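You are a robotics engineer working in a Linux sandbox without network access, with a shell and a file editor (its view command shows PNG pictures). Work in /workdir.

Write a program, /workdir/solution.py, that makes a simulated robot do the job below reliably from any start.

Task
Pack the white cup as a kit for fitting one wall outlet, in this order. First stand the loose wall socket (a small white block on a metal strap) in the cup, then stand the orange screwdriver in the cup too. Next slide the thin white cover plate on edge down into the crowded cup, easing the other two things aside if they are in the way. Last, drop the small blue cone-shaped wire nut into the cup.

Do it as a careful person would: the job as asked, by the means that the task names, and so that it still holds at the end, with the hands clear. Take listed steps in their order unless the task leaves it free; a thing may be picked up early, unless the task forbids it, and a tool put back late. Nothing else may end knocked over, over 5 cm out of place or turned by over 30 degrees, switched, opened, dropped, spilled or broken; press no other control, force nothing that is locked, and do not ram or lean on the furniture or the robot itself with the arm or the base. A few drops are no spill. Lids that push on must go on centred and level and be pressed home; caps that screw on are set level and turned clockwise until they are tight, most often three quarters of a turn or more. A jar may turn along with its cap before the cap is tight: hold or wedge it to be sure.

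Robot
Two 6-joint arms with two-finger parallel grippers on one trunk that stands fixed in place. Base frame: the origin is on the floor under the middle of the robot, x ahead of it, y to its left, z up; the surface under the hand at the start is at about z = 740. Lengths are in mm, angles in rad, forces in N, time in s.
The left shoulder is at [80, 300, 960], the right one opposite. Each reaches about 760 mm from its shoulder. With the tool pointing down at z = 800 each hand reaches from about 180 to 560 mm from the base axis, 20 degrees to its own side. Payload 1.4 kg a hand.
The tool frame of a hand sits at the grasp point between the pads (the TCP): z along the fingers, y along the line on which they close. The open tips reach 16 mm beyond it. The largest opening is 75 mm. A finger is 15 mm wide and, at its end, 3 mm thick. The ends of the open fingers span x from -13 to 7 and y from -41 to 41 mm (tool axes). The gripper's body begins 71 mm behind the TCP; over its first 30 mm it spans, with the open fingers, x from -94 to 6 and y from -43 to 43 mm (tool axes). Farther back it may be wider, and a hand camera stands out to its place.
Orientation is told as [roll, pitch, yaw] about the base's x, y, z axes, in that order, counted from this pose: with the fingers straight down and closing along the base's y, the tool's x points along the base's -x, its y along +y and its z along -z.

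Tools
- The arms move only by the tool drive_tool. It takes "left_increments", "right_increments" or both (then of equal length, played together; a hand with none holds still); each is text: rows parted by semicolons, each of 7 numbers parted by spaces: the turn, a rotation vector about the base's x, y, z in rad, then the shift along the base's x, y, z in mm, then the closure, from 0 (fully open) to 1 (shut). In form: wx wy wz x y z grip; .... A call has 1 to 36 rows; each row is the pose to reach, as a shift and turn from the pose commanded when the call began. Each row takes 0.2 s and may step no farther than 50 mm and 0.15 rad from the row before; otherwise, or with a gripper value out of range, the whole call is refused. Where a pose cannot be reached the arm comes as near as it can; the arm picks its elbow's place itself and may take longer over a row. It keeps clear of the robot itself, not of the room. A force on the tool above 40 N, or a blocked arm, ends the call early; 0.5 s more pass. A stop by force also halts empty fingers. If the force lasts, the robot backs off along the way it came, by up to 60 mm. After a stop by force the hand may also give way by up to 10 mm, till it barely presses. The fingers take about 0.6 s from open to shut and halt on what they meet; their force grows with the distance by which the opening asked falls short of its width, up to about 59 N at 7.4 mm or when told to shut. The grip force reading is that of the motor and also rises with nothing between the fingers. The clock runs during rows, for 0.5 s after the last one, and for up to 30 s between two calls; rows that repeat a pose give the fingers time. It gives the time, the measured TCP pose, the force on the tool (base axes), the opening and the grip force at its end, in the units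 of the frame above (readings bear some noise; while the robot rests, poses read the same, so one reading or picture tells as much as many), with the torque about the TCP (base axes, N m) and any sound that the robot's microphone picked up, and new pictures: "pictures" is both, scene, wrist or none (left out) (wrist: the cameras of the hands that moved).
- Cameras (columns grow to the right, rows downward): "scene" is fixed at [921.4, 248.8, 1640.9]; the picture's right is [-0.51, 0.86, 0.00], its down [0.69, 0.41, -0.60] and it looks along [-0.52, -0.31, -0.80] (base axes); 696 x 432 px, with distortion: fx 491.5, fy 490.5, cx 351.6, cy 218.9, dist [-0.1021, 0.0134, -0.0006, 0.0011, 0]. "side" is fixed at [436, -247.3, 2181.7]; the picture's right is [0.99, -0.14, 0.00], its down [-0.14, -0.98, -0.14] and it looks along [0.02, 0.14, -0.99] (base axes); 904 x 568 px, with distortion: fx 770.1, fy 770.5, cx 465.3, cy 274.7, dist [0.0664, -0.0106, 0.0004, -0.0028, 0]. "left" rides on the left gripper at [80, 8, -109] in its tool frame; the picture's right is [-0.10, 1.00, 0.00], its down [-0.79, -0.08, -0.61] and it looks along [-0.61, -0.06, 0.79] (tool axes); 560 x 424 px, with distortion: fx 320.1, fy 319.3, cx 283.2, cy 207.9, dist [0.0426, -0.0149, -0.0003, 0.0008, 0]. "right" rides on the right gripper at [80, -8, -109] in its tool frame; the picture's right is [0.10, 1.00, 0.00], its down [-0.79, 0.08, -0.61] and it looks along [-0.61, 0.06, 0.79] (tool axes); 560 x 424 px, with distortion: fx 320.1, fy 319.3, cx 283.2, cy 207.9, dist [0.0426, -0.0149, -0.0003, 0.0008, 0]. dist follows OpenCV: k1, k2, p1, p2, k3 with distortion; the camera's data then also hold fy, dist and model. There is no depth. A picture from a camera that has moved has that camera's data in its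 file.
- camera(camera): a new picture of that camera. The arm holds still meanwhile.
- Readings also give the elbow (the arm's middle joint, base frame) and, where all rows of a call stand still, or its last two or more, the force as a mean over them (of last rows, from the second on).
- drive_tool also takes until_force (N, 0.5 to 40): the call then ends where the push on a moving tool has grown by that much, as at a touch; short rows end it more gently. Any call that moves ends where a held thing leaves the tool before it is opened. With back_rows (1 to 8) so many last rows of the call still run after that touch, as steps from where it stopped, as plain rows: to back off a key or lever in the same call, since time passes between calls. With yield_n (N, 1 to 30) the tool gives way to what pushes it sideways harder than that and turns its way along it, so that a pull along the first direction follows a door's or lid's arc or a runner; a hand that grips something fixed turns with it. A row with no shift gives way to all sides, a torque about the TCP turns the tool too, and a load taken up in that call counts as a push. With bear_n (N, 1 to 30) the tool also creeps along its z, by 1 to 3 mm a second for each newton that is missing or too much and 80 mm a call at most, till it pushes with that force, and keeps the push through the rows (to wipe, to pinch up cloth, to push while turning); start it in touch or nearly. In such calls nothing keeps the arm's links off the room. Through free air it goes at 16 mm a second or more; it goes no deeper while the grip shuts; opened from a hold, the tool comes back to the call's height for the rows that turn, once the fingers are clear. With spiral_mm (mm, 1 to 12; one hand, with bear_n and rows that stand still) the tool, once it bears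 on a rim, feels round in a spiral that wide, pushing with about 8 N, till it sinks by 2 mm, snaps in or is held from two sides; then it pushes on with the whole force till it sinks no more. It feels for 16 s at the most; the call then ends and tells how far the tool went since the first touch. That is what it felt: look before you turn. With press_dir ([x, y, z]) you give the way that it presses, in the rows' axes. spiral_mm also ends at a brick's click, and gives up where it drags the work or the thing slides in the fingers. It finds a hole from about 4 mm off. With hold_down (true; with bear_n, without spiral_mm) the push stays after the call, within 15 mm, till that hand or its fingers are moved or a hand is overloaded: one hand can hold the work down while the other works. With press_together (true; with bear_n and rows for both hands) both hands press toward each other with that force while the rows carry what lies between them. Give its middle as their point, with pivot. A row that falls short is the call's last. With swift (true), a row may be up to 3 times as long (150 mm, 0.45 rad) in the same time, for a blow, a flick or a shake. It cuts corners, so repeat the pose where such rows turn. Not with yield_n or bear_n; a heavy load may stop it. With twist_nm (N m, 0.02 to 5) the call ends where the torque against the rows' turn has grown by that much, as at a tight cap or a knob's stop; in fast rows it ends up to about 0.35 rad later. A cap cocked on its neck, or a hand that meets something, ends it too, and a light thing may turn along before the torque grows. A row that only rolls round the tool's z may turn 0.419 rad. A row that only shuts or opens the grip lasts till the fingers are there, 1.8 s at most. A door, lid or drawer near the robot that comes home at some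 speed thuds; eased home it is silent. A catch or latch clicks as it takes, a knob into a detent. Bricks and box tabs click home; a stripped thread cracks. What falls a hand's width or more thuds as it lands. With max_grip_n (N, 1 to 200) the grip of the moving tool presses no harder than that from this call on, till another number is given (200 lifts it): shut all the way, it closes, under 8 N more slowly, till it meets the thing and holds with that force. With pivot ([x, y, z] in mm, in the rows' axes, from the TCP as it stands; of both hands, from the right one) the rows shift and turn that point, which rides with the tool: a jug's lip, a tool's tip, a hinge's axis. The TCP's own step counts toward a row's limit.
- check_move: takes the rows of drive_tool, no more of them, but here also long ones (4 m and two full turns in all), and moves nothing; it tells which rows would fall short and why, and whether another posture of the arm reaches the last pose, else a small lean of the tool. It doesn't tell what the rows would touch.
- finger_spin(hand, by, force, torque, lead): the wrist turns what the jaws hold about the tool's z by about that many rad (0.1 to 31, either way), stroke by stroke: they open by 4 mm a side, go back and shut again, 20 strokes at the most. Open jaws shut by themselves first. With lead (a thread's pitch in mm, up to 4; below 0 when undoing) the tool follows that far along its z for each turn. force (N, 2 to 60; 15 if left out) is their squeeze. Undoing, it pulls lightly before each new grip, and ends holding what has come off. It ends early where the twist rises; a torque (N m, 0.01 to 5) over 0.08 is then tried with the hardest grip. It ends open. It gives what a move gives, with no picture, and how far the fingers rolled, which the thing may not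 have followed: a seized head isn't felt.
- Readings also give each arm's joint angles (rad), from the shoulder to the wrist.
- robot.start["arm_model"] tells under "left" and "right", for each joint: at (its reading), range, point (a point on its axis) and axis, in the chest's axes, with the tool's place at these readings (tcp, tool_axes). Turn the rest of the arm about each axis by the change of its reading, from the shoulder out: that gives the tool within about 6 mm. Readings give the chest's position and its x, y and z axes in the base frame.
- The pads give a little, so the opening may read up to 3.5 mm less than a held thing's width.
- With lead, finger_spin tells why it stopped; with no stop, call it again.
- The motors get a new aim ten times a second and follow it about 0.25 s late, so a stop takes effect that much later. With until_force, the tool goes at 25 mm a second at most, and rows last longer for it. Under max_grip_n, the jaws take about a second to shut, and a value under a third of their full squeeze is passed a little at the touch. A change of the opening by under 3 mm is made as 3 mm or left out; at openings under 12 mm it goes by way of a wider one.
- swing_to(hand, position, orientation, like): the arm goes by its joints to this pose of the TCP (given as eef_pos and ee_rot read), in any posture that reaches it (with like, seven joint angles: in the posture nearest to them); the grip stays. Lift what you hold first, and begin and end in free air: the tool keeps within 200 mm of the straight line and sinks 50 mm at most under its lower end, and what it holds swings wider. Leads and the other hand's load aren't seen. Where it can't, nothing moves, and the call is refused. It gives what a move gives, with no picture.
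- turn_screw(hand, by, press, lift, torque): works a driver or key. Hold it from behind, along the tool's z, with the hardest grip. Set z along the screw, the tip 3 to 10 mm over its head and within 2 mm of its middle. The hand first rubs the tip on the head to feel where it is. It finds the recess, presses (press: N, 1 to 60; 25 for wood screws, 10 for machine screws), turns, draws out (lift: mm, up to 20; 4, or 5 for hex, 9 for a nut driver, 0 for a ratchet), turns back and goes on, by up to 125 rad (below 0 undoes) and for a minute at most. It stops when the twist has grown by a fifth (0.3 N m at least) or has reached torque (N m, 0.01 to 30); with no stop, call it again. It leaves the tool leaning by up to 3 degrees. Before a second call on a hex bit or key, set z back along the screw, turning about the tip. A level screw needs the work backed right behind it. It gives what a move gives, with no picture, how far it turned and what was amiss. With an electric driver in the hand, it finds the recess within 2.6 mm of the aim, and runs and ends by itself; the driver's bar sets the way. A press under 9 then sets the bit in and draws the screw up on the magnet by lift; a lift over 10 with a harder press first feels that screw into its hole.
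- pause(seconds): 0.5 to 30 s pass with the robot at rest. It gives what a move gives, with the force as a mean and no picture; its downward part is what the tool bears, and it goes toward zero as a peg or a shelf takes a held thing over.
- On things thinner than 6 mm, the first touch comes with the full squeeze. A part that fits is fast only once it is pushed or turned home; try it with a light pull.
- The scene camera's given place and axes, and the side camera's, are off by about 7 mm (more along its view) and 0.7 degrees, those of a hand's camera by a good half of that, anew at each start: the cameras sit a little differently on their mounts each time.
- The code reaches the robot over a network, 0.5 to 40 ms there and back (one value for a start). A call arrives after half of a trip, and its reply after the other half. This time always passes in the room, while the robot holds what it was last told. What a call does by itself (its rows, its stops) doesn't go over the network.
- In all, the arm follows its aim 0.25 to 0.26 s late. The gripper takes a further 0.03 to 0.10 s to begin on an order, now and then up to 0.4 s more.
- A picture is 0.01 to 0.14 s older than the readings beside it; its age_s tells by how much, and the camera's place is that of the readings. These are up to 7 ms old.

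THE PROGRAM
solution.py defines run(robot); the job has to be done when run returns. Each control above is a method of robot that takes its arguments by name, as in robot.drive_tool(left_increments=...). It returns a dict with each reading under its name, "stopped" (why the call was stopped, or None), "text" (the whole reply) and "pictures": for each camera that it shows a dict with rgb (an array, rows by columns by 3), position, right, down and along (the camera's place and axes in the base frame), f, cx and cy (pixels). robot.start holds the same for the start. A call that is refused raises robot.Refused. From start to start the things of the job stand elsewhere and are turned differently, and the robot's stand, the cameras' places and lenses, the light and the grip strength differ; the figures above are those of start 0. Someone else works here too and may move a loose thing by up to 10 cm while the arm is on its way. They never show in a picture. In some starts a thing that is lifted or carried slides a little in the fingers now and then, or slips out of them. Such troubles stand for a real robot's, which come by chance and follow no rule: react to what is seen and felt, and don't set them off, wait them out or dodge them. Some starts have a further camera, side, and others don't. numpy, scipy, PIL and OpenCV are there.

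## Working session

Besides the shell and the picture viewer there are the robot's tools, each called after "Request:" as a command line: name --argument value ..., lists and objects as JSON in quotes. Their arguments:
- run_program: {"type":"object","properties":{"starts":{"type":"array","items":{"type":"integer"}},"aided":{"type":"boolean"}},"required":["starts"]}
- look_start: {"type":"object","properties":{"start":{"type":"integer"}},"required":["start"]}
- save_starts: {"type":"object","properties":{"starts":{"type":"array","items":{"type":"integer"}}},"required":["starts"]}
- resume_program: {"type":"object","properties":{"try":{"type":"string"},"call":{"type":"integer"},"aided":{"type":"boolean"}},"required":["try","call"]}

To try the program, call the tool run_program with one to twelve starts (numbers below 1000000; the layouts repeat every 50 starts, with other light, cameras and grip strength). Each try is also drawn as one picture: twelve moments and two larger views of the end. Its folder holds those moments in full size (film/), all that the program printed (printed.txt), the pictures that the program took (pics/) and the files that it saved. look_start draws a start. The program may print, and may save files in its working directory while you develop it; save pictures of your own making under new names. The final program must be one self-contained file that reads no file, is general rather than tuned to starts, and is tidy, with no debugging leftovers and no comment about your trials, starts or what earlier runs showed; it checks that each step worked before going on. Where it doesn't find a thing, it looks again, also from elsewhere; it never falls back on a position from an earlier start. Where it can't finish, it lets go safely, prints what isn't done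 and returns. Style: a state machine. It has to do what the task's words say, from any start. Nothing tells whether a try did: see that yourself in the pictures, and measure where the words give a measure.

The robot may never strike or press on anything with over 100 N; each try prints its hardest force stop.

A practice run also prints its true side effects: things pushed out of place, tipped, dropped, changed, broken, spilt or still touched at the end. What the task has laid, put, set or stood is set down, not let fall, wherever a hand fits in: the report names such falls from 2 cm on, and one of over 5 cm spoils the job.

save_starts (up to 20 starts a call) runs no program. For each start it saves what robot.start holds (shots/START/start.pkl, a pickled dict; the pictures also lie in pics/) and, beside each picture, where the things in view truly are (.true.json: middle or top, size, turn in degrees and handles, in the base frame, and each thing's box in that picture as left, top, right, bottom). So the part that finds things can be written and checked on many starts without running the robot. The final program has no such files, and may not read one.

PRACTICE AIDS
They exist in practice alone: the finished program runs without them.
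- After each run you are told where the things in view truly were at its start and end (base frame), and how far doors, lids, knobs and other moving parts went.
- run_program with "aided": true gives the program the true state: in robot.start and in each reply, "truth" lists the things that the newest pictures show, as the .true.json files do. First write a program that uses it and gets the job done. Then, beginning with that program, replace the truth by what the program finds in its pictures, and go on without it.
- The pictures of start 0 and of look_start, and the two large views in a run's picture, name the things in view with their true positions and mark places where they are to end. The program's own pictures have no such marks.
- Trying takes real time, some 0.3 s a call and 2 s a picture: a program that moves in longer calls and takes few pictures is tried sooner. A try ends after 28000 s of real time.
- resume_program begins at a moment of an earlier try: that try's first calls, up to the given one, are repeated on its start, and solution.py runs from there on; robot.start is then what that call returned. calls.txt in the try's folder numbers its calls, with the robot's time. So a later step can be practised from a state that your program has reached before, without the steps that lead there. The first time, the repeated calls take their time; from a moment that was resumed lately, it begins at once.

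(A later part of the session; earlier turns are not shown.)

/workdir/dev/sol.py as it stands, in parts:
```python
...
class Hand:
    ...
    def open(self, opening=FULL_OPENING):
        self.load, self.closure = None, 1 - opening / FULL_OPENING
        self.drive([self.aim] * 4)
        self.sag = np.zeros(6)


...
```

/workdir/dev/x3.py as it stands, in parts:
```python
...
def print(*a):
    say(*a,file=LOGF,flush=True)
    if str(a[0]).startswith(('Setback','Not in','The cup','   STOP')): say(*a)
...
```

```bash
cd /workdir; cat dev/src/04_bench.py; cat dev/x3.py dev/x8.py dev/x_common.py; cat dev/tr.sh
```

```text
# ------------------------------------------------------------------------- what is known so far

# An arm's errors: six joint offsets, a shift of the whole arm, and how much it droops.
ERROR_MEAN = np.r_[np.zeros(6), 2.0, 0.0, 3.5, 0.06]
ERROR_SPREAD = np.r_[np.array([0.6, 0.7, 0.6, 2.6, 1.8, 2.3]) * DEG, 3.0, 3.0, 3.0, 0.05]
LOOK_NOISE = np.diag([0.9, 0.9, 0.9, 0.3 * DEG, 0.3 * DEG, 0.3 * DEG]) ** 2
HOME_LEVERS = {side: jacobian(*forward(side, inverse(side, Pose([395, 300 * s, 885],
                                                                FINGERS_DOWN))[0]))[:3]
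               for side, s in SIDES.items()}


class Bench:
    """A Kalman filter over both arms' errors and the places (x, y, yaw) of the resting things."""

    def __init__(self):
        self.slots = {side: np.arange(10) + 10 * k for k, side in enumerate(SIDES)}
        self.slots.update({name: np.arange(3) + 20 + 3 * k for k, name in enumerate(FORMS)})
        self.state = np.r_[ERROR_MEAN, ERROR_MEAN, np.zeros(3 * len(FORMS))]
        self.covariance = np.diag(np.r_[ERROR_SPREAD, ERROR_SPREAD, np.ones(3 * len(FORMS))] ** 2)
        self.known = set()
        self.forms = {name: name for name in FORMS}
        self.clutter = {}

    def errors(self, side, joints):
        """What the joints' readings lack, and the shift of the whole arm."""
        error = self.state[self.slots[side]]
        return (error[:6] + error[9] * droop(*forward(side, joints)),
                error[6:9] - HOME_LEVERS[side] @ error[:6])

    def true_pose(self, side, read):
        joints = inverse(side, read)[0]
        offsets, shift = self.errors(side, joints)
        return forward(side, joints + offsets)[0] + shift

    def joints_for(self, side, pose):
        """The joint readings that put the tool truly at a pose, and their margin of reach."""
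        offsets, shift = self.errors(side, inverse(side, pose)[0])
        joints, margin = inverse(side, pose - shift)
        joints = joints - offsets
        return joints, min(margin + 0.03, (joints - JOINT_RANGE[:, 0]).min(),
                           (JOINT_RANGE[:, 1] - joints).min()) if margin > 0 else margin

    def pose(self, name):
        x, y, yaw = self.state[self.slots[name]]
        return Pose([x, y, SHAPES[self.forms[name]].height], about_z(yaw))

    def put(self, name, pose, spread=20.0, form=None):
        """Take it that a thing lies about here, whatever was known of it."""
        self.forms[name] = form or name
        slot = self.slots[name]
        self.state[slot] = *pose.p[:2], bearing(pose.R[:, 0])
        self.covariance[slot, :] = self.covariance[:, slot] = 0
        self.covariance[slot, slot] = np.array([spread, spread, spread / 50]) ** 2
        self.known.add(name)

    def loosen(self, name, spread):
        """Allow that a thing may have been nudged."""
        slot = self.slots[name]
        self.covariance[slot, slot] += np.array([spread, spread, spread / 50]) ** 2

    def observe(self, name, sighting, side, read):
        """Take in a hand camera's sighting. Tells whether it suits a thing at rest on the table."""
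        before = self.state.copy(), self.covariance.copy(), set(self.known), dict(self.forms)
        if (name in self.known and sighting.form == self.forms[name]
                and self.update(name, sighting, side, read, 30)):
            return True
        self.put(name, sighting.pose, 40.0, sighting.form)
        if self.update(name, sighting, side, read, 45):
            return True
        self.state, self.covariance, self.known, self.forms = before
        return False

    def update(self, name, sighting, side, read, gate):
        slot, seen, period = self.slots[name], sighting.pose, SHAPES[sighting.form].repeat
        if period:
            yaw = self.state[slot[2]]
            self.state[slot[2]] += period * round((bearing(seen.R[:, 0]) - yaw) / period)
        tool, points, axes = forward(side, inverse(side, read)[0])
        levers = jacobian(tool, points, axes)
        effect = np.c_[levers, np.eye(6, 3), levers @ droop(tool, points, axes)]
        effect[:3, :6] -= HOME_LEVERS[side]
        carry = carry_twist(tool.p, seen.p)
        design = np.zeros((6, len(self.state)))
        design[:, self.slots[side]] = -carry @ effect
        design[[0, 1, 5], slot] = 1
        surprise = self.pose(name).twist_to(seen)
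        noise = 2 * sighting.covariance + carry @ LOOK_NOISE @ carry.T
        expected = design @ self.covariance @ design.T + noise
        misfit = surprise @ np.linalg.solve(expected, surprise)
        if misfit > gate:
            return False
        expected += noise * max(0.0, misfit / 10 - 1)
        gain = self.covariance @ design.T @ np.linalg.inv(expected)
        self.state += gain @ surprise
        self.covariance -= gain @ design @ self.covariance
        self.covariance = (self.covariance + self.covariance.T) / 2
        return True

STATES='begin follow_cup find_cup locate choose approach grasp shift hand_over carry align stand_socket stand_screwdriver slide_plate ease_aside drop_nut inspect recover finish survey'.split()
LOGF=open('trace.txt','w');say=print
def print(*a):
    say(*a,file=LOGF,flush=True)
    if str(a[0]).startswith(('Setback','Not in','The cup','   STOP')): say(*a)
class TJob(Job):
    def run(s):
        spy=s.robot
        for k in [k for k in dir(Job) if k in STATES]:
            def w(f=getattr(s,k),k=k):
                print('%3d %5.0fs %s %s'%(len(spy.log)-1+spy.base,spy.last.get('clock',0),k,s.todo[0] if s.todo else ''));spy.snap(s,k);return f()
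            setattr(s,k,w)
        o=s.bench.observe
        def obs(name,seen,side,read):
            pre=seen.pose.p-s.bench.pose(name).p;ok=o(name,seen,side,read)
            print('      #%d see %s %.2f/%.2f'%(len(spy.log)-1,seen.form,seen.score,seen.share),'' if ok else 'REJECTED','pre',pre,'err',(s.bench.pose(name).p-spy.T[name].p)[:2] if name in spy.T else '');return ok
        s.bench.observe=obs
        if hasattr(s,'first'): s.begin=getattr(s,s.__dict__.pop('first'))
        Job.run(s)
    def sight(s,hand,name,radius,*a):
        ok=Job.sight(s,hand,name,radius,*a)
        if not ok:
            view=a[0](hand.view()) if a else hand.view()
            e=s.bench.pose(name);print('      #%d MISS'%(len(s.robot.log)-1),name,radius,['%.2f %s'%(x.score,x.form) for x in s.sightings(view,name,np.array([e.p[:2]-radius,e.p[:2]+radius]),e)[:2]])
        return ok
    def incup(s,*names):
        spy=s.robot
        if not spy.raw: return ''
        c=spy.raw['cup'];C=Pose([*spy.T['cup'].p[:2],FLOOR],about_z(s.facing));out='cup err %s %s'%((s.cup_frame().inverse()@C.p*-1)[:2],'z%d'%c['top'][2] if c.get('top',[0,0,744])[2]>744 else '')
        for n in names:
            t=spy.raw[n];c=C.inverse()@np.array(t.get('centre',t.get('top')));out+=' | %s %s t%s'%(n[:3],c.round().astype(int),t.get('tilt'))
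            if n=='screwdriver' and t.get('handles'): d=C.inverse()@np.array(t['handles'][0]);out+=' h%s b%.0f'%(d.round().astype(int),math.degrees(bearing(d-c)))
        return out
    def inhand(s,h,name,P):
        t=s.robot.raw.get(name);o='est c %s slant %.1f'%(P.p,math.degrees(math.atan2(P.R[0,0],P.R[2,0])))
        if t:
            c=h.pose.inverse()@np.array(t.get('centre',t.get('top')));o+=' TRUE c %s'%c
            if name=='screwdriver' and t.get('handles'): d=c-h.pose.inverse()@np.array(t['handles'][0]);o+=' slant %.1f'%math.degrees(math.atan2(d[0],d[2]))
            else: o+=' tilt %s est %.0f'%(t.get('tilt'),math.degrees(math.acos((h.pose@P).R[2,2])))
        return o
    def trace(s,tag,*a):
        spy=s.robot;n='      #%d '%(len(spy.log)-1)+tag
        if tag=='load':
            t=a[0].load.pose.twist_to(a[1].pose);print(n,'%.2f/%.2f still %.2f'%(a[1].score,a[1].share,a[2].score),t[:3],np.degrees(t[3:]),s.inhand(a[0],a[0].load.name,a[1].pose))
        elif tag=='meet':
            t=a[2].twist_to(a[1].pose);print(n,'%.2f/%.2f'%(a[1].score,a[1].share),t[:3],np.degrees(t[3:]),s.inhand(a[0],'screwdriver',a[1].pose))
        elif tag=='watch':
            t=(a[2]@a[0].load.pose).twist_to(a[1].pose);C=a[1].pose
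            print(n,'%.2f/%.2f'%(a[1].score,a[1].share),t[:3],np.degrees(t[3:]),'mid',C.p,'lean %.1f'%math.degrees(-C.R[0,0]),s.incup(a[0].load.name))
        elif tag=='choose': print(n,'%.2f'%a[0],s.pick and (s.pick.side,s.pick.grasp.p.round(),round(math.degrees(math.acos(s.pick.grasp.R[0,2])))),s.spot and s.spot.p)
        elif tag in('at grasp','shifted'): print(n,'off',a[1].R.T@(a[0].pose.p-a[1].p),'z %.1f'%(a[0].pose.p-a[1].p)[2],spy.last[a[0].side+'_ft_force'])
        elif tag=='gripped': print(n,a[0].opening,spy.last[a[0].side+'_finger_force'])
        elif tag=='inspect': print(n,a[1] and '%.2f/%.2f mid %s lean %s'%(a[1].score,a[1].share,a[1].pose.p.round(),np.degrees(-a[1].pose.R[:2,0]).round()),s.incup(*[m for m in ORDER if m not in s.todo[1:]][::-1]))
        elif tag=='note': print(n,*a)
        else:
            h=a[0];L=h.load;C=s.cup_frame().inverse()@h.pose@L.pose
            print(n,'foot',(C@FOOT[L.name]).round().astype(int),'mid',C.p.round().astype(int),s.incup(*[m for m in ORDER if m not in s.todo[1:]][::-1]))
def run(robot):
    spy=Spy(robot)
    try: (restore(TJob,spy) if SNAP else TJob(spy)).run()
    except Exception:
        import traceback;print(traceback.format_exc());raise
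    finally: spy.save()

# ---- practice only: let things fall in mid-carry
DROPS={'socket':2,'screwdriver':1,'plate':1,'nut':1};FUSE=(7,19)
_drive=Hand.drive;_rng=[]
def drive(s,aims,**o):
    if not _rng: _rng.append(np.random.default_rng(int(abs(s.robot.start['left_eef_pos'][0]*1000+s.robot.start['right_eef_pos'][1]*10))))
    L=s.load
    if L and DROPS.get(L.name) and not o and sys._getframe(2).f_code.co_name in('travel','move') :
        if not hasattr(L,'fuse'): L.fuse=int(_rng[0].integers(*FUSE)) if s.side=='left' or _rng[0].random()<.6 else 999
        if 0<L.fuse<=len(aims) and sys._getframe(2).f_code.co_name=='travel':
            k=L.fuse;_drive(s,aims[:k]);DROPS[L.name]-=1;s.load=None;s.closure=max(0,1-(L.width+14)/75)
            print('   DROP',L.name,'from',s.pose.p.round())
            _drive(s,(aims[k:k+2]+[s.aim]*2)[:2]);s.closure=1.0;_drive(s,[s.aim]*2);s.aim,s.astray=s.read,True
            s.bench.put(L.name,s.pose@L.pose,60.0)
            raise Trouble(f'the {L.name} was dropped by the test')
        L.fuse-=len(aims)
    return _drive(s,aims,**o)
import sys
Hand.drive=drive

import re

# ===== practice only =====
import pickle, os
np.set_printoptions(precision=1, suppress=True, linewidth=200)
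TN={'wash cup':'cup','brush cup':'cup','unfitted wall receptacle':'socket','cross screwdriver':'screwdriver','outlet cover plate':'plate','wire nut':'nut'}
import io
class PK(pickle.Pickler):
    def persistent_id(s,o): return o.__name__ if isinstance(o,type) and globals().get(o.__name__) is o else None
class UP_(pickle.Unpickler):
    def persistent_load(s,n): return globals()[n]
def dumps(o): f=io.BytesIO();PK(f).dump(o);return f.getvalue()
def loads(b):
    o=UP_(io.BytesIO(b)).load();J=o[1];J.setdefault('misses',0)
    if not hasattr(J['bench'],'forms'): J['bench'].forms={n:n for n in FORMS};J['hints']={}
    if J['pick'] and not hasattr(J['pick'].grip,'form'): J['pick'].grip.form=J['pick'].grip.name;J['pick'].grip.roll=0
    return o
class Spy:
    def __init__(s,robot):
        s.rb=robot;s.start=robot.start;s.Refused=robot.Refused;s.log=[('start',{},robot.start)];s.T={};s.raw={};s.note(robot.start);s.last=robot.start
    def note(s,r):
        for t in r.get('truth') or []:
            if t['name'] not in TN: continue
            c=t.get('centre',t.get('top'));n=TN[t['name']]
            if n=='nut' and 753.5<c[2]<757 and c[0]>590 and c[1]>240 and t.get('tilt',0)<2: continue
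            s.raw[n]=t;s.T[n]=Pose([c[0],c[1],RIM if n=='cup' else c[2]],about_z((t['yaw']+(90 if n in('plate','socket') else 0))*DEG))
    def __getattr__(s,k):
        def f(**kw):
            r=getattr(s.rb,k)(**kw);s.log.append((k,kw,r));s.note(r)
            if 'clock' in r: s.last=r
            if r.get('stopped'): print('   STOP',len(s.log)-1,r['stopped'])
            return r
        return f
    def tell(s,tag,*names):
        s.camera(camera='side' if 'side' in s.start['pictures'] else 'scene')
        if not s.raw: return
        for n in names:
            t=s.raw[n];c=np.array(t.get('centre',t.get('top')))
            print('   T',tag,n,c if n=='cup' else c-np.r_[s.T['cup'].p[:2],0],'yaw',t['yaw'],'tilt',t.get('tilt'),t.get('foot_top_z'))
    snaps={}
    def snap(s,job,k):
        H={n:{a:b for a,b in h.__dict__.items() if a not in('robot','picture')} for n,h in job.hands.items()}
        J={a:b for a,b in job.__dict__.items() if a not in('robot','hands','left','right') and not callable(b)}
        o=job.bench.__dict__.pop('observe',None)
        s.snaps[len(s.log)-1+s.base,k]=dumps((k,J,H,s.T,s.raw,{n:{a:(b.shape if a=='rgb' else b) for a,b in h.picture.items()} for n,h in job.hands.items()},list(s.start['pictures'])))
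        if o: job.bench.observe=o
    base=0
    def save(s): pickle.dump(s.log,open('log.pkl','wb'));pickle.dump(s.snaps,open('snaps.pkl','wb'))

SNAP=None
def restore(cls,spy):
    import base64
    spy.base,data=SNAP;k,J,H,spy.T,spy.raw,P,cams=loads(base64.b64decode(data))
    job=cls.__new__(cls);job.__dict__.update(J);job.robot=spy;job.hands={};spy.start=dict(spy.start,pictures=dict.fromkeys(cams))
    for n,d in H.items():
        h=job.hands[n]=Hand.__new__(Hand);h.__dict__.update(d);h.robot=spy;h.picture=dict(P[n],rgb=np.zeros(P[n]['rgb'],np.uint8))
    job.left,job.right=job.hands['left'],job.hands['right'];job.first=k
    return job
#!/bin/bash
# tr.sh RUN from-pattern nlines : compact trace
sed -n "/$2/,\$p" /workdir/runs/$1/trace.txt | grep -v "see \|choose\|approach\|carry\|locate" | sed -e 's/cup err/ce/; s/  */ /g; s/\[ /[/g' | cut -c1-${4:-200} | head -${3:-60}
```

```bash
cd /workdir; sed -e 's/cup err/ce/; s/  */ /g; s/\[ /[/g' runs/031_start31/trace.txt | cut -c1-170 | awk 'NR>8' | grep -v "see cup\|see plate\|see nut\|see screw" | head -150; ls runs/031_start31
```

```text
 11 27s choose socket
 #11 choose 0.99 ('left', array([-0., 0., 7.]), 90) [342.6 340. 752.3]
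 11 27s approach socket
 #13 see socket 0.66/1.00 pre [1.3 -3.8 -5. ] err [-1.5 1.3]
 13 33s grasp socket
 #16 see socket 0.71/1.00 pre [2.5 -0.4 -1.1] err [-1.2 1.3]
 #20 at grasp off [1.3 -1.2 0.2] z -0.2 [-1.0, 0.0, 1.6]
 #21 gripped 32.5 31.2
 22 44s shift socket
 DROP socket from [350. 340. 820.]
Setback: the socket was dropped by the test
 25 48s recover socket
 28 53s locate socket
 #30 see socket 0.78/0.76 pre [23.2 11.9 -0.3] err [-2.6 0.3]
 30 58s choose socket
 #30 choose 1.37 ('left', array([-53., 0., 14.]), 62) None
 30 58s approach socket
 #32 see socket 0.74/1.00 pre [2.5 0.9 -2.4] err [-2.5 0.7]
 32 64s grasp socket
 #35 see socket 0.78/0.90 pre [0.7 -0.8 0.8] err [-2.5 0.8]
 #37 at grasp off [-0.3 0.1 0. ] z -0.2 [-0.6, -0.3, 1.8]
 #38 gripped 17.4 26.7
 39 75s carry socket
 DROP socket from [412. 351. 895.]
Setback: the socket was dropped by the test
 42 82s recover socket
 45 86s locate socket
 #47 MISS socket 140 ['0.58 socket face down', '0.58 socket face down']
 #49 MISS socket 140 ['0.36 socket', '0.33 socket']
 49 94s survey socket
 #54 see socket face down 0.63/1.00 pre [2.8 15.4 -0.4] err [-1.7 -0.4]
 54 121s choose socket
 #54 choose 0.98 ('left', array([-24., 0., 13.]), 90) [339.6 310. 767.3]
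 54 121s approach socket
 #56 see socket face down 0.66/0.88 pre [-3.5 0.9 4.2] err [-3.3 0.6]
 56 126s grasp socket
 #58 MISS socket 20 ['0.50 socket face down', '0.49 socket face down']
Setback: the socket is not where it was
 59 132s recover socket
 60 135s locate socket
 #62 see socket face down 0.68/1.00 pre [3.6 -1.6 -1.3] err [-2.8 0.4]
 62 138s choose socket
 #62 choose 0.98 ('left', array([-24., 0., 13.]), 90) [339.6 310. 767.3]
 62 138s approach socket
 #64 see socket face down 0.70/0.89 pre [-2.1 0. 4. ] err [-3.3 0.5]
 64 143s grasp socket
 #66 see socket face down 0.58/0.86 pre [-6.9 -3.5 23.1] err [-5.7 2.2]
 #68 at grasp off [0. 0.3 1.3] z -1.3 [-1.2, 0.3, 1.6]
 #69 gripped 32.5 31.9
 70 153s shift socket
 STOP 71 stopped in row 11 (left hand): the held thing left the tool; the commanded pose is now the measured one
Setback: the socket slipped out of the left hand
 71 156s recover socket
 74 162s locate socket
 #76 MISS socket 140 ['0.53 socket face down', '0.41 socket']
 #78 see socket face down 0.69/1.00 pre [135.1 82.7 -8.7] err [-1.1 0.2]
 78 169s choose socket
 #78 choose 0.95 ('left', array([-24., 0., 13.]), 90) [389.6 400. 767.3]
 78 169s approach socket
 #80 MISS socket 140 ['0.53 socket face down', '0.52 socket face down']
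Setback: the socket is not where it was
 80 176s recover socket
 81 185s locate socket
 #83 see socket face down 0.67/1.00 pre [3.7 -1. -3.8] err [-0.4 0.5]
 83 188s choose socket
 #83 choose 0.95 ('left', array([-24., 0., 13.]), 90) [389.6 400. 767.3]
 83 188s approach socket
 #85 see socket face down 0.59/0.86 pre [-5.6 -4.3 22.3] err [-0.6 -1.5]
 85 193s grasp socket
 #87 MISS socket 20 ['0.58 socket face down', '0.53 socket face down']
Setback: the socket is not where it was
 88 198s recover socket
 89 204s locate socket
 #91 see socket face down 0.69/0.91 pre [2. 2.9 -5.3] err [-1.8 -0.5]
 91 206s choose socket
 #91 choose 0.95 ('left', array([-24., 0., 13.]), 90) [389.6 400. 767.3]
 91 206s approach socket
 #93 see socket face down 0.56/0.88 pre [-0.5 -3.8 7.1] err [-1.5 -1.7]
 93 212s grasp socket
 #95 MISS socket 20 ['0.54 socket face down', '0.48 socket face down']
Setback: the socket is not where it was
 96 217s recover socket
 97 222s locate socket
 #99 see socket face down 0.68/0.94 pre [3. 2.3 -3.4] err [-1.4 -1.3]
 99 224s choose socket
 #99 choose 0.95 ('left', array([-24., 0., 13.]), 90) [389.6 400. 767.3]
 99 224s approach socket
 #101 see socket face down 0.58/0.88 pre [-5.3 -1.5 20.7] err [-1.9 -1.1]
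101 230s grasp socket
 #103 see socket face down 0.58/0.91 pre [-1.6 0.9 13.4] err [-1.9 -0.6]
 #105 at grasp off [-1.7 -0.6 -1.3] z 1.2 [-4.3, -1.8, 2.1]
 #106 gripped 32.5 31.4
 STOP 107 stopped in row 5 (left hand): the held thing left the tool; the commanded pose is now the measured one
Setback: the socket slipped out of the left hand
107 239s recover socket
110 248s locate socket
 #112 see socket face down 0.72/0.95 pre [-6. 13. -3.8] err [-15.4 16.5]
112 252s choose socket
 #112 choose 0.96 ('left', array([-24., 0., 13.]), 90) [389.6 400. 767.3]
112 252s approach socket
 #114 see socket face down 0.59/0.89 pre [-1.1 -1.5 16.5] err [-14.7 16.9]
114 257s grasp socket
 #116 see socket face down 0.54/0.91 pre [-2.7 0.3 10. ] err [-15. 17.5]
 #121 at grasp off [1.5 1.3 1.1] z -1.1 [-3.7, -1.4, 0.8]
 #122 gripped 32.2 31.3
 STOP 123 stopped in row 5 (left hand): the held thing left the tool; the commanded pose is now the measured one
Setback: the socket slipped out of the left hand
123 269s recover socket
126 277s locate socket
 #128 see socket face down 0.77/1.00 pre [15.5 6.2 -4.9] err [8.6 5.9]
128 281s choose socket
 #128 choose 0.95 ('left', array([-24., 0., 13.]), 90) [389.6 400. 767.3]
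128 281s approach socket
 #130 see socket face down 0.58/0.88 pre [-3.1 -3.5 17.8] err [8.5 5.8]
130 286s grasp socket
 #132 see socket face down 0.51/0.91 pre [-0.4 2.6 -4.1] err [8. 6.6]
 #134 at grasp off [-0.8 -0.2 -2. ] z 2.0 [-6.4, -2.5, 1.9]
 #135 gripped 32.5 32.0
136 296s shift socket
 #141 shifted off [0.6 -2.9 1. ] z 2.5 [0.0, 1.0, -0.3]
Setback: the left arm fell short of a pose
143 310s recover socket
Setback: the left arm fell short of a pose
144 310s recover socket
Setback: the left arm fell short of a pose
145 311s recover socket
Setback: the left arm fell short of a pose
146 312s recover socket
Setback: the left arm fell short of a pose
147 313s recover socket
Setback: the left arm fell short of a pose
148 313s recover socket
Setback: the left arm fell short of a pose
149 314s recover socket
Setback: the left arm fell short of a pose
150 315s recover socket
Setback: the left arm fell short of a pose
151 316s recover socket
Setback: the left arm fell short of a pose
152 316s finish socket
Setback: the left arm fell short of a pose
Not in the cup: socket, screwdriver, plate, nut
calls.txt
film
film.png
log.pkl
pics
printed.txt
snaps.pkl
solution.py
trace.txt
```

```bash
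cd /workdir; cat dev/seq.py; cat dev/t_r.py; sed -n 136,156p runs/031_start31/calls.txt | cut -c1-260; python3 - <<'E'
import pickle
L=pickle.load(open('runs/031_start31/log.pkl','rb'))
for i in (141,142,143,144,145):
    k,kw,r=L[i];print(i,k,str(kw)[:200]);print(r['text'][:600].replace('\n',' | '))
for i in (47,54,58,66,76,103,112,128,132):
    for t in L[i][2].get('truth',[]):
        if 'recep' in t['name']: print(i,{a:b for a,b in t.items() if a!='name'})
E
```

```text
"""seq.py RUN a b names: truth per call, in the cup's frame (or base with -b)"""
exec(open('/workdir/dev/rl.py').read())
run,a,b=sys.argv[1],int(sys.argv[2]),int(sys.argv[3]);names=[n for n in sys.argv[4:] if n!='-b'];base='-b' in sys.argv
R=Run(run);off=min(k[0] for k in R.S);f=R.state(a+off)[1]['facing']
for i in range(a,b+1):
    k,kw,r=R.L[i];T={}
    for t in r.get('truth') or []:
        c=t.get('centre',t.get('top'))
        if not(TN.get(t['name'])=='nut' and 753.5<c[2]<757 and c[0]>590 and c[1]>240): T[TN.get(t['name'])]=t
    c=R.truth(i,'cup');cp=c.get('top',c.get('centre'));C=Pose() if base else Pose([*cp[:2],FLOOR],about_z(f)).inverse();o='%d %.1fs %s cup %s'%(i,r['clock'] if 'clock' in r else 0,k[:3]+('L' if 'left_increments' in kw else ''),np.array(cp).astype(int))
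    if k=='drive_tool':
        s='left' if 'left_increments' in kw else 'right';o+=' op %.0f tcp %s f %s'%(r[s+'_opening'],(C@r[s+'_eef_pos']).round().astype(int),np.round(r[s+'_ft_force']).astype(int))
        if 'heard' in r['text']: o+=' '+re.search('heard[^\n]*',r['text']).group()
    for n in names:
        if n in T: o+=' | %s %s y%d t%s'%(n[:3],(C@T[n]['centre']).round().astype(int),T[n]['yaw'],T[n].get('tilt'))+(' h%s'%(C@T[n]['handles'][0]).round().astype(int) if T[n].get('handles') and n=='screwdriver' else '')
    print(o)
"""t_r.py RUN a b: find the socket in all rests in each picture"""
exec(open('/workdir/dev/rl.py').read())
import time
run,a,b=sys.argv[1],int(sys.argv[2]),int(sys.argv[3]);R=Run(run);ims=[]
for i in range(a,min(b+1,len(R.L))):
    k,kw,r=R.L[i]
    if k!='camera': continue
    cam=kw['camera'];pic=r['pictures'][cam];t=R.truth(i,'socket');c=np.array(t['centre'],float);t0=time.time()
    if c[2]>760: continue
    if cam in SIDES: h=R.hand(cam,i);h.load=None;v=h.view();win=np.array([c[:2]-140,c[:2]+140])
    else: v=View(pic,camera_pose(pic));win=BENCH
    if not v.shows(c)[0]: continue
    o='%d %-5s t%d d%.0f:'%(i,cam,t['tilt'],norm(v.pose.p-c));best=None
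    off=lambda s: norm(v.on_level(v.project(s.pose.p),c[2])-c)
    for n in FORMS['socket']:
        F=sorted(find(v,n,win),key=lambda s:-s.score);near=[s for s in F if off(s)<30];far=[s for s in F if off(s)>=50]
        o+=' | '+('%.2f/%.2f y%4.0f'%(near[0].score,near[0].share,math.degrees(bearing(near[0].pose.R[:,0]))) if near else '--')
        if near:
            other=[s for s in near if s.pose.R[:,0]@near[0].pose.R[:,0]<0]
            if other and n==FORMS['socket'][1]: o+=' flip %.2f'%other[0].score
            if not best or near[0].score>best[0].score: best=near[0],n
        o+=' far %.2f'%far[0].score if far else ''
    if best:
        o+=' err %s'%(best[0].pose.p-c).round();ims.append(overlay(pic,v,outline_at(v,SHAPES[best[1]].outline,best[0].pose),12,316))
    print(o,'%.1fs'%(time.time()-t0))
if ims:
    ims=[cv2.copyMakeBorder(m,0,320-m.shape[0],0,320-m.shape[1],0) for m in ims[:8]]
    while len(ims)%4: ims.append(ims[0]*0)
    cv2.imwrite('/workdir/dev/m1.png',np.vstack([np.hstack(ims[i:i+4]) for i in range(0,len(ims),4)]))
136 295.9 s drive_tool
137 303.1 s drive_tool
138 304.2 s drive_tool
139 305.0 s drive_tool
140 306.5 s drive_tool
141 307.2 s drive_tool
142 308.8 s drive_tool
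143 309.7 s drive_tool
144 310.4 s drive_tool
145 311.2 s drive_tool
146 311.9 s drive_tool
147 312.7 s drive_tool
148 313.4 s drive_tool
149 314.2 s drive_tool
150 314.9 s drive_tool
151 315.6 s drive_tool
152 316.4 s drive_tool
153 317.1 s drive_tool
141 drive_tool {'left_increments': '0.0195 -0.0220 -0.0073 1.1293 0.8902 7.2109 1.0000'}
clock: 307.2 | left_eef_pos: [393.2, 426.1, 762.0] | left_ee_rot: [-1.298, -0.012, 1.325] | left_ft_force: [0.0, 1.0, -0.3] | left_moment: [-0.01, 0.02, -0.02] | left_opening: 32.5 | left_finger_force: 31.8 | left_joint angles: [-0.834, 1.033, 0.0, 2.47, -1.4, 0.559, 1.094] | left_elbow: [225.9, 482.9, 1094.9] | right_eef_pos: [300.4, -365.2, 1002.6] | right_ee_rot: [-0.021, -0.457, -0.215] | right_ft_force: [0.3, 0.1, -0.3] | right_moment: [0.01, -0.01, -0.01] | right_opening: 75.0 | right_finger_force: 0.0 | right_joint angles: [-0.257, -0.34, 0.0, 2.037, 0.988, 1.573, -0.038] | right_elbow: [-6.1, -283.1, 1209.2] | left joi
142 drive_tool {'left_increments': '0.0000 0.0000 0.0000 0.0000 0.0000 0.0000 0.3333; 0.0000 0.0000 0.0000 0.0000 0.0000 0.0000 0.3333; 0.0000 0.0000 0.0000 0.0000 0.0000 0.0000 0.3333; 0.0000 0.0000 0.0000 0.0000 0
clock: 308.8 | left_eef_pos: [394.5, 425.3, 771.9] | left_ee_rot: [-1.328, -0.024, 1.307] | left_ft_force: [-0.7, 2.3, 5.3] | left_mean force: [-0.48, 0.79, 3.9] | left_moment: [-0.05, 0.3, -0.07] | left_opening: 49.9 | left_finger_force: 0.0 | left_joint angles: [-0.833, 1.019, 0.0, 2.473, -1.429, 0.534, 1.114] | left_elbow: [225.0, 481.0, 1097.7] | right_eef_pos: [300.4, -365.2, 1002.6] | right_ee_rot: [-0.021, -0.457, -0.215] | right_ft_force: [0.4, 0.4, 0.0] | right_mean force: [-0.13, 0.06, 0.05] | right_moment: [-0.02, -0.02, 0.0] | right_opening: 75.0 | right_finger_force: 0.0 | right_joint angles: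 [-0.257, -0.34, 0.0, 
143 drive_tool {'left_increments': '-0.0094 -0.0024 -0.0010 -13.5943 4.3686 8.7457 0.3333; -0.0206 0.0247 0.0152 -27.4815 7.8398 6.2069 0.3333; -0.0205 0.0246 0.0152 -27.5639 7.7312 18.2821 0.3333; -0.0204 0.0245 0.
clock: 309.7 | left_eef_pos: [381.4, 428.6, 771.4] | left_ee_rot: [-1.312, -0.014, 1.323] | left_ft_force: [2.1, -3.0, -4.0] | left_moment: [0.08, 0.07, 0.03] | left_opening: 50.2 | left_finger_force: 0.0 | left_joint angles: [-0.873, 0.998, 0.0, 2.506, -1.389, 0.517, 1.073] | left_elbow: [215.1, 484.9, 1102.8] | left hand out of reach, approached as far as the arm can: row 2 (row 2: the arm would meet the robot's body; short by 15.0 mm and 0.035 rad) | right_eef_pos: [300.4, -365.1, 1002.6] | right_ee_rot: [-0.021, -0.458, -0.213] | right_ft_force: [0.6, 0.2, -0.5] | right_moment: [0.0, 0.0, 0.03] | right_opening: 75.0 | 
144 drive_tool {'left_increments': '0.0033 -0.0035 -0.0002 -6.1509 1.8753 5.5575 0.3333; 0.0027 -0.0038 -0.0003 -11.9295 3.1563 8.5656 0.3333; 0.0022 -0.0041 -0.0003 -17.7056 4.4329 11.5896 0.3333; 0.0017 -0.0045 -0
clock: 310.4 | left_eef_pos: [381.4, 428.6, 771.3] | left_ee_rot: [-1.312, -0.012, 1.323] | left_ft_force: [1.7, -0.9, -2.4] | left_moment: [0.07, 0.04, 0.1] | left_opening: 50.2 | left_finger_force: 0.0 | left_joint angles: [-0.873, 0.998, 0.0, 2.506, -1.389, 0.517, 1.073] | left_elbow: [215.1, 484.9, 1102.8] | left hand out of reach, approached as far as the arm can: row 1 (row 1: the arm would meet the robot's body; short by 8.0 mm and 0.0 rad) | right_eef_pos: [300.4, -365.2, 1002.6] | right_ee_rot: [-0.021, -0.457, -0.215] | right_ft_force: [1.4, 0.1, 0.5] | right_moment: [-0.02, -0.03, -0.01] | right_opening: 75.0 | 
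145 drive_tool {'left_increments': '0.0033 -0.0035 -0.0002 -6.1496 1.8792 5.5589 0.3333; 0.0027 -0.0038 -0.0003 -11.9275 3.1632 8.5675 0.3333; 0.0022 -0.0041 -0.0003 -17.7030 4.4426 11.5919 0.3333; 0.0017 -0.0045 -0
clock: 311.2 | left_eef_pos: [381.4, 428.6, 771.3] | left_ee_rot: [-1.312, -0.012, 1.323] | left_ft_force: [1.1, -1.9, -1.9] | left_moment: [0.05, 0.02, 0.06] | left_opening: 50.2 | left_finger_force: 0.0 | left_joint angles: [-0.873, 0.998, 0.0, 2.506, -1.389, 0.517, 1.073] | left_elbow: [215.1, 484.9, 1102.8] | left hand out of reach, approached as far as the arm can: row 1 (row 1: the arm would meet the robot's body; short by 9.0 mm and 0.0 rad) | right_eef_pos: [300.4, -365.2, 1002.6] | right_ee_rot: [-0.021, -0.457, -0.215] | right_ft_force: [-0.9, 0.2, -0.4] | right_moment: [0.02, -0.01, 0.01] | right_opening: 75.0
47 {'centre': [384.0, 322.0, 752.0], 'size': [33.0, 104.0, 25.0], 'yaw': -35.0, 'tilt': 180, 'foot_top_z': [740.0, 765.0]}
54 {'centre': [384.0, 322.0, 752.0], 'size': [33.0, 104.0, 25.0], 'yaw': -35.0, 'tilt': 180, 'foot_top_z': [740.0, 765.0]}
58 {'centre': [384.0, 322.0, 752.0], 'size': [33.0, 104.0, 25.0], 'yaw': -35.0, 'tilt': 180, 'foot_top_z': [740.0, 765.0]}
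66 {'centre': [384.0, 322.0, 752.0], 'size': [33.0, 104.0, 25.0], 'yaw': -35.0, 'tilt': 180, 'foot_top_z': [740.0, 765.0]}
76 {'centre': [487.0, 396.0, 752.0], 'size': [33.0, 104.0, 25.0], 'yaw': -55.0, 'tilt': 180, 'foot_top_z': [740.0, 765.0]}
103 {'centre': [487.0, 396.0, 752.0], 'size': [33.0, 104.0, 25.0], 'yaw': -55.0, 'tilt': 180, 'foot_top_z': [740.0, 765.0]}
```

```bash
cd /workdir; cat dev/src/02_shapes.py | sed -n 1,230p
```

```text
# -------------------------------------------------------------------------------------- shapes
# An outline is an array of rows: point (3), tangent (3), sign, plane. The sign tells whether the
# picture's plane is higher to the left of the tangent (1) or to its right (-1), or how likely so.
# A long thing's x runs along it, toward the end that goes down into the cup.

LIGHT, WARMTH, GREEN = range(3)


def stroke(start, end, count, sign, plane=LIGHT):
    start, end = np.array(start, float), np.array(end, float)
    points = start + np.outer((np.arange(count) + 0.5) / count, end - start)
    tangent = (end - start) / norm(end - start)
    return np.c_[points, np.tile([*tangent, sign, plane], (count, 1))]


def arc(centre, radius, start, end, count, sign, plane=LIGHT):
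    angles = start + (end - start) * (np.arange(count) + 0.5) / count
    cos, sin, zero = np.cos(angles), np.sin(angles), np.zeros(count)
    return np.c_[np.c_[cos, sin, zero] * radius + centre, -sin, cos, zero, zero + sign, zero + plane]


def placed(outline, pose):
    return np.c_[pose @ outline[:, :3], outline[:, 3:6] @ pose.R.T, outline[:, 6:]]


def rounded_box(centre, length, width, radius, sign, spacing):
    parts = []
    for k in range(4):
        a, b = (length / 2, width / 2) if k % 2 == 0 else (width / 2, length / 2)
        side = stroke([a, radius - b, 0], [a, b - radius, 0],
                      max(2, round(2 * (b - radius) / spacing)), sign)
        corner = arc([a - radius, b - radius, 0], radius, 0, math.pi / 2,
                     int(1.5 * radius / spacing), sign)
        parts.append(placed(np.vstack([side, corner]), Pose(centre, about_z(k * math.pi / 2))))
    return np.vstack(parts)


def flanks(low, high, eye, count, sign, plane=LIGHT):
    """Both flanks of a cone about z, given as (z, radius) at its ends, as the eye sees them."""
    parts = []
    for s in (1, -1):
        angle = bearing(eye) + s * math.acos(min(1.0, low[1] / norm(eye[:2])))
        ends = [heading(angle) * radius + UP * z for z, radius in (low, high)]
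        parts.append(stroke(*ends[::s], count, sign, plane))
    return np.vstack(parts)


def collar(z, radius, eye, count, sign, plane=LIGHT):
    """The part of a circle about z that faces the eye; its left is toward +z."""
    return arc(UP * z, radius, bearing(eye) - 1.0, bearing(eye) + 1.0, count, sign, plane)


def dome(z, radius, eye, start, end, count):
    """A part of the edge of an orange ball on z; angles count from the side toward -z."""
    sight = (eye - UP * z) / norm(eye - UP * z)
    across = np.cross(UP, sight) / norm(np.cross(UP, sight))
    return placed(arc([0, 0, 0], radius, start, end, count, 1, WARMTH),
                  Pose(UP * z, np.c_[np.cross(across, sight), across, sight]))


def dark_box(centre, half, eye):
    """The edges that part a dark box from its background."""
    normals = np.vstack([np.eye(3), -np.eye(3)])
    seen = normals @ (eye - centre) > np.tile(half, 2)
    parts = []
    for front, back in itertools.product(normals[seen], normals[~seen]):
        middle, along = centre + (front + back) * half, np.cross(front, back) * half
        if along.any():
            parts.append(stroke(middle - along, middle + along, round(norm(along) / 2.5), -1))
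    return np.vstack(parts)


Z_ALONG_X = Pose(R=about_y(math.pi / 2))
PLATE_EDGES = np.vstack([rounded_box([0, 0, 0.7], 114, 70, 3, 1, 5.5)]
                        + [rounded_box([x, 0, 1.5], 27, 32, 10, -1, 5) for x in (-19.5, 19.5)])
SOCKET_FACES = np.vstack([rounded_box([x, 0, 11.3], 27.7, 32.6, 3, 1, 3.5) for x in (-19.3, 19.3)])
SOCKET_STRAP = np.vstack([stroke([38 * s, y, 7.2], [51 * s, y, 7.2], 3, 0)
                          for s in (1, -1) for y in (9, -9)]
                         + [stroke([x, -8, 7.2], [x, 8, 7.2], 4, 0) for x in (52, -52)])
SOCKET_SCREWS = placed(np.vstack([arc([x, -1.8, 16], 3.6, 0, 2 * math.pi, 8, 1)
                                  for x in (-13, 13)]), Pose(R=about_x(math.pi / 2)))
CUP_RIM = np.vstack([arc([0, 0, 0], 41.0, 0, 2 * math.pi, 40, -0.6),
                     arc([0, 0, 0], 49.0, 0, 2 * math.pi, 40, 0.4)])
MOUTH = CUP_RIM[:40, :3] + UP * (RIM - FLOOR)
NUT_CONE = np.vstack([arc(UP * z, radius, 0, 2 * math.pi, 12, 0)[:, :3]
                      for z, radius in ((-12.5, 7.8), (12.5, 3.6))])
NUT_BODIES = {'nut': NUT_CONE + UP * 12.5,
              'nut on its side': Pose(UP * 5.7, about_y(100 * DEG)) @ NUT_CONE}


def plate_outline(eye):
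    return PLATE_EDGES


def plate_silhouette(eye):
    """The plate's edges seen aslant: the back edge of a wall that faces the eye, else its front."""
    rows = PLATE_EDGES.copy()
    walls = np.cross(rows[:, 3:6], UP) * rows[:, 6:7]
    facing = ((eye - rows[:, :3]) * walls).sum(1) * eye[2] > 0
    rows[:, 2] = np.where(facing, -3.0, 2.4)
    return rows


def socket_outline(eye):
    return np.vstack([SOCKET_FACES, SOCKET_STRAP])


def rolled_socket_outline(roll):
    """The outline of a socket that has come to rest rolled about its length."""
    def outline(eye):
        eye = about_x(-roll) @ eye
        parts = [dark_box(np.array([0, 0, -2.7]), np.array([32, 15.3, 9.4]), eye), SOCKET_STRAP]
        parts += [rows for rows, normal in ((SOCKET_FACES, UP), (SOCKET_SCREWS, [0, -1, 0]))
                  if eye @ normal > 0.35 * norm(eye)]
        return placed(np.vstack(parts), Pose(R=about_x(roll)))
    return outline


def cup_outline(eye):
    return np.vstack([CUP_RIM, flanks((-104, 39.8), (-20, 43.6), eye, 12, 0),
                      collar(-5.7, 49.0, eye, 12, 0), collar(-110, 39.0, eye, 8, 0)])


def driver_outline(eye):
    eye = Z_ALONG_X.inverse() @ eye
    return placed(np.vstack([
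        dome(-86.5, 15.8, eye, -0.7, 0.7, 5), flanks((-94, 15.2), (-87, 16.4), eye, 2, 1, WARMTH),
        collar(-86, 16.3, eye, 6, -1, WARMTH), flanks((-83, 16.4), (-52, 16.4), eye, 8, -1),
        flanks((-50, 16.3), (-25, 13.4), eye, 7, -1), collar(-22, 13.0, eye, 6, 1, WARMTH),
        flanks((-18, 12.4), (-5, 13.3), eye, 4, 1, WARMTH), dome(-7, 13.5, eye, 1.75, 2.45, 3),
        dome(-7, 13.5, eye, -2.45, -1.75, 3), flanks((12, 2.8), (85, 2.8), eye, 6, 0),
        flanks((90, 2.8), (99, 2.6), eye, 3, -1)]), Z_ALONG_X)


def finger_outline(opening):
    parts = []
    for s in (1, -1):
        tip, knee, root, inner_tip, inner_root = np.array(
            [[7.5, 1.6, 12.5], [7.8, 6.1, -14], [8, 23, -56], [-4.2, -0.7, 12], [-46, 0.5, -35]]
        ) * [1, s, 1] + [0, s * opening / 2, 0]
        parts += [stroke(tip, knee, 8, s), stroke(knee, root, 14, s),
                  stroke(inner_tip, inner_root, 14, -s)]
    return np.vstack(parts)


def gripper_hulls(opening):
    """Convex parts that together cover what a hand's camera sees of its own gripper."""
    finger = np.array([[8, 1.6, 14], [8, 6, -14], [8, 25, -56], [8, 25, -70], [-60, 0, -50],
                       [-4, -0.6, 13], [7, -0.2, 14]])
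    rail = np.array([[x, y, z] for x, z in ((8, -62), (-50, -56), (8, -100)) for y in (-60, 60)])
    return [rail] + [finger * [1, s, 1] + [0, s * opening / 2, 0] for s in (1, -1)]


class Shape:
    """What is known of a thing: its outline, how it rests, and how much room it takes."""

    def __init__(self, outline, height, half, proof, pattern=None, repeat=None):
        self.outline = outline      # as seen from a point in the thing's own axes
        self.height = height        # of its origin when it rests on the table
        self.half = np.array(half)  # half its length and width, and its top over the table
        self.proof = proof          # the least score of a sighting that is believed
        self.pattern = pattern      # the level part of the outline, to search by
        self.repeat = repeat        # the turn after which it looks the same


SHAPES = {
    'cup': Shape(cup_outline, RIM, (49, 49, 122), 0.45, CUP_RIM, 1e-3),
    'socket': Shape(socket_outline, TABLE + 12.3, (52, 19, 25), 0.58, SOCKET_FACES, math.pi),
    'plate': Shape(plate_outline, TABLE + 3, (57, 35, 6), 0.56, PLATE_EDGES, math.pi),
    'screwdriver': Shape(driver_outline, TABLE + 15, (102, 17, 32), 0.55, repeat=2 * math.pi),
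    'nut': Shape(None, TABLE + 11, (12, 12, 25), 0.4),
    'socket on its side': Shape(rolled_socket_outline(-math.pi / 2), TABLE + 16.5, (52, 13, 33),
                                0.58, repeat=2 * math.pi),
    'socket face down': Shape(rolled_socket_outline(math.pi), TABLE + 12.3, (52, 17, 25),
                              0.58, repeat=math.pi),
    'nut on its side': Shape(None, TABLE + 6, (13, 9, 16), 0.4, repeat=math.pi),
}
# The forms in which each thing may rest on the table: as it is at first, or after a fall.
FORMS = {'cup': ['cup'], 'socket': ['socket', 'socket on its side', 'socket face down'],
         'screwdriver': ['screwdriver'], 'plate': ['plate'], 'nut': ['nut', 'nut on its side']}

# The cup's axes: x away from the left shoulder, z up from its floor.
FOOT = {'socket': [52, 0, 7.2], 'screwdriver': [102, 0, 0], 'plate': [57, 0, 0], 'nut': [0, 0, 0]}
STANDING = np.array([[0.0, 0, -1], [0, -1, 0], [-1, 0, 0]])


def stood(name, foot, lean=(0, 0)):
    """A thing with its foot on a place in the cup, leaning toward x and y by so many degrees."""
    axes = turn(np.array([-lean[1], lean[0], 0]) * DEG) @ STANDING
    return Pose(foot, axes) @ Pose(FOOT[name]).inverse()


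def stances(name):
    """The ways in which a thing may have come to rest in the cup."""
    if name == 'socket':
        yaws = range(-30, 31, 10)
        poses = [stood(name, (17 - 1.3 * lean, 0, 0), (lean, 0)) for lean in range(2, 43, 5)]
    elif name == 'screwdriver':
        yaws = range(0, 360, 8)
        poses = [stood(name, (28 - 2.05 * lean, 0, 0), (lean, 0)) for lean in (12, 20, 28)]
    else:
        yaws = range(-40, 41, 8)
        poses = [stood(name, (-4, 0, 0), (lean, 0)) for lean in range(-8, 11, 2)]
    return [Pose(R=about_z(yaw * DEG)) @ pose for yaw in yaws for pose in poses]


class Clutter:
    """A thing to keep off: its colour, the corners of what has that colour, and its bulk."""

    def __init__(self, colour, corners, yaws, bulk):
        self.colour, self.corners, self.yaws = colour, corners, yaws
        self.bulk = bulk            # parts, as half length, half width, border and height


CLUTTER = {
    'laser level': Clutter('green', np.vstack([lattice((-51, 51), (-29, 29), (12,)),
                                               lattice((-45, 45), (-24, 24), (93,))]),
                           np.arange(0, 180, 45) * DEG,
                           [(47, 24, 6, 96), (30, 30, 9, 60), (54, 29, 6, 14), (8, 0, 14, 108)]),
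    'tape': Clutter('red', np.vstack([arc(UP * z, 50, 0, 2 * math.pi, 16, 0)[:, :3]
                                      for z in (0, 30)]), (0,), [(0, 0, 51, 31)]),
}
```

```bash
cd /workdir; python3 dev/t_r.py 031_start31 54 90; cp dev/m1.png dev/m2.png; ls runs/031_start31/film runs/031_start31/pics | head -80 | tr '\n' ' '
```

```text
54 left  t180 d226: | -- far 0.36 | 0.36/1.00 y-125 far 0.42 | 0.61/1.00 y  47 far 0.29 err [-9.  1.  7.] 1.2s
56 left  t180 d197: | -- far 0.27 | 0.42/0.90 y  53 far 0.26 | 0.48/1.00 y  55 err [ 5. 14.  0.] 1.1s
58 left  t180 d172: | -- far 0.27 | -- | 0.46/0.89 y  61 err [-9.  0.  8.] 0.9s
62 left  t180 d229: | -- far 0.42 | 0.39/1.00 y-134 | 0.68/1.00 y  53 far 0.28 err [ 0. -1. -1.] 1.3s
64 left  t180 d197: | -- far 0.28 | 0.37/0.91 y  54 flip 0.37 | 0.70/0.89 y  54 far 0.28 err [-5.  0.  4.] 1.1s
66 left  t180 d173: | -- far 0.27 | 0.36/0.94 y-110 | 0.53/1.00 y  54 err [12. 22. -2.] 1.0s
76 left  t180 d313: | -- far 0.32 | 0.41/1.00 y-139 far 0.35 | 0.55/1.00 y  34 far 0.35 err [-1. -1. -1.] 1.0s
78 left  t180 d405: | -- far 0.45 | 0.40/1.00 y-130 flip 0.15 | 0.69/1.00 y  35 far 0.45 err [ 9.  2. -8.] 0.8s
80 left  t180 d198: | 0.34/1.00 y 110 far 0.36 | -- | -- err [ -4. -25. -11.] 1.1s
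83 left  t180 d228: | -- far 0.45 | 0.40/1.00 y-145 | 0.67/1.00 y  34 far 0.37 err [ 2. -1. -3.] 1.4s
85 left  t180 d197: | 0.38/1.00 y 125 far 0.37 | -- | -- err [ -4. -25.  11.] 1.1s
87 left  t180 d172: | 0.30/1.00 y 115 far 0.37 | -- | 0.53/0.88 y  34 err [-6. -5. 17.] 1.2s
runs/031_start31/film: 00_0s.png 01_14s.png 02_38s.png 03_58s.png 04_75s.png 05_94s.png 06_121s.png 07_143s.png 08_176s.png 09_211s.png 10_267s.png 11_317s.png  runs/031_start31/pics: 000_left.json 000_left.png 000_right.json 000_right.png 000_scene.json 000_scene.png 000_side.json 000_side.png 004_scene.json 004_scene.png 005_side.json 005_side.png 008_left.json 008_left.png 011_right.json 011_right.png 015_left.json 015_left.png 018_left.json 018_left.png 021_left.json 021_left.png 039_left.json 039_left.png 042_left.json 042_left.png 045_left.json 045_left.png 061_left.json 061_left.png 064_left.json 064_left.png 067_scene.json 067_scene.png 068_side.json 068_side.png 072_left.json 072_left.png 074_left.json 074_left.png 077_left.json 077_left.png 082_left.json 082_left.png 085_left.json 085_left.png 087_left.json 087_left.png 099_left.json 099_left.png 101_left.json 101_left.png 104_left.json 104_left.png 108_left.json 108_left.png 110_left.json 110_left.png 112_left.json 112_left.png 117_left.json 117_left.png 120_left.json 120_left.png 122_left.json 
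```

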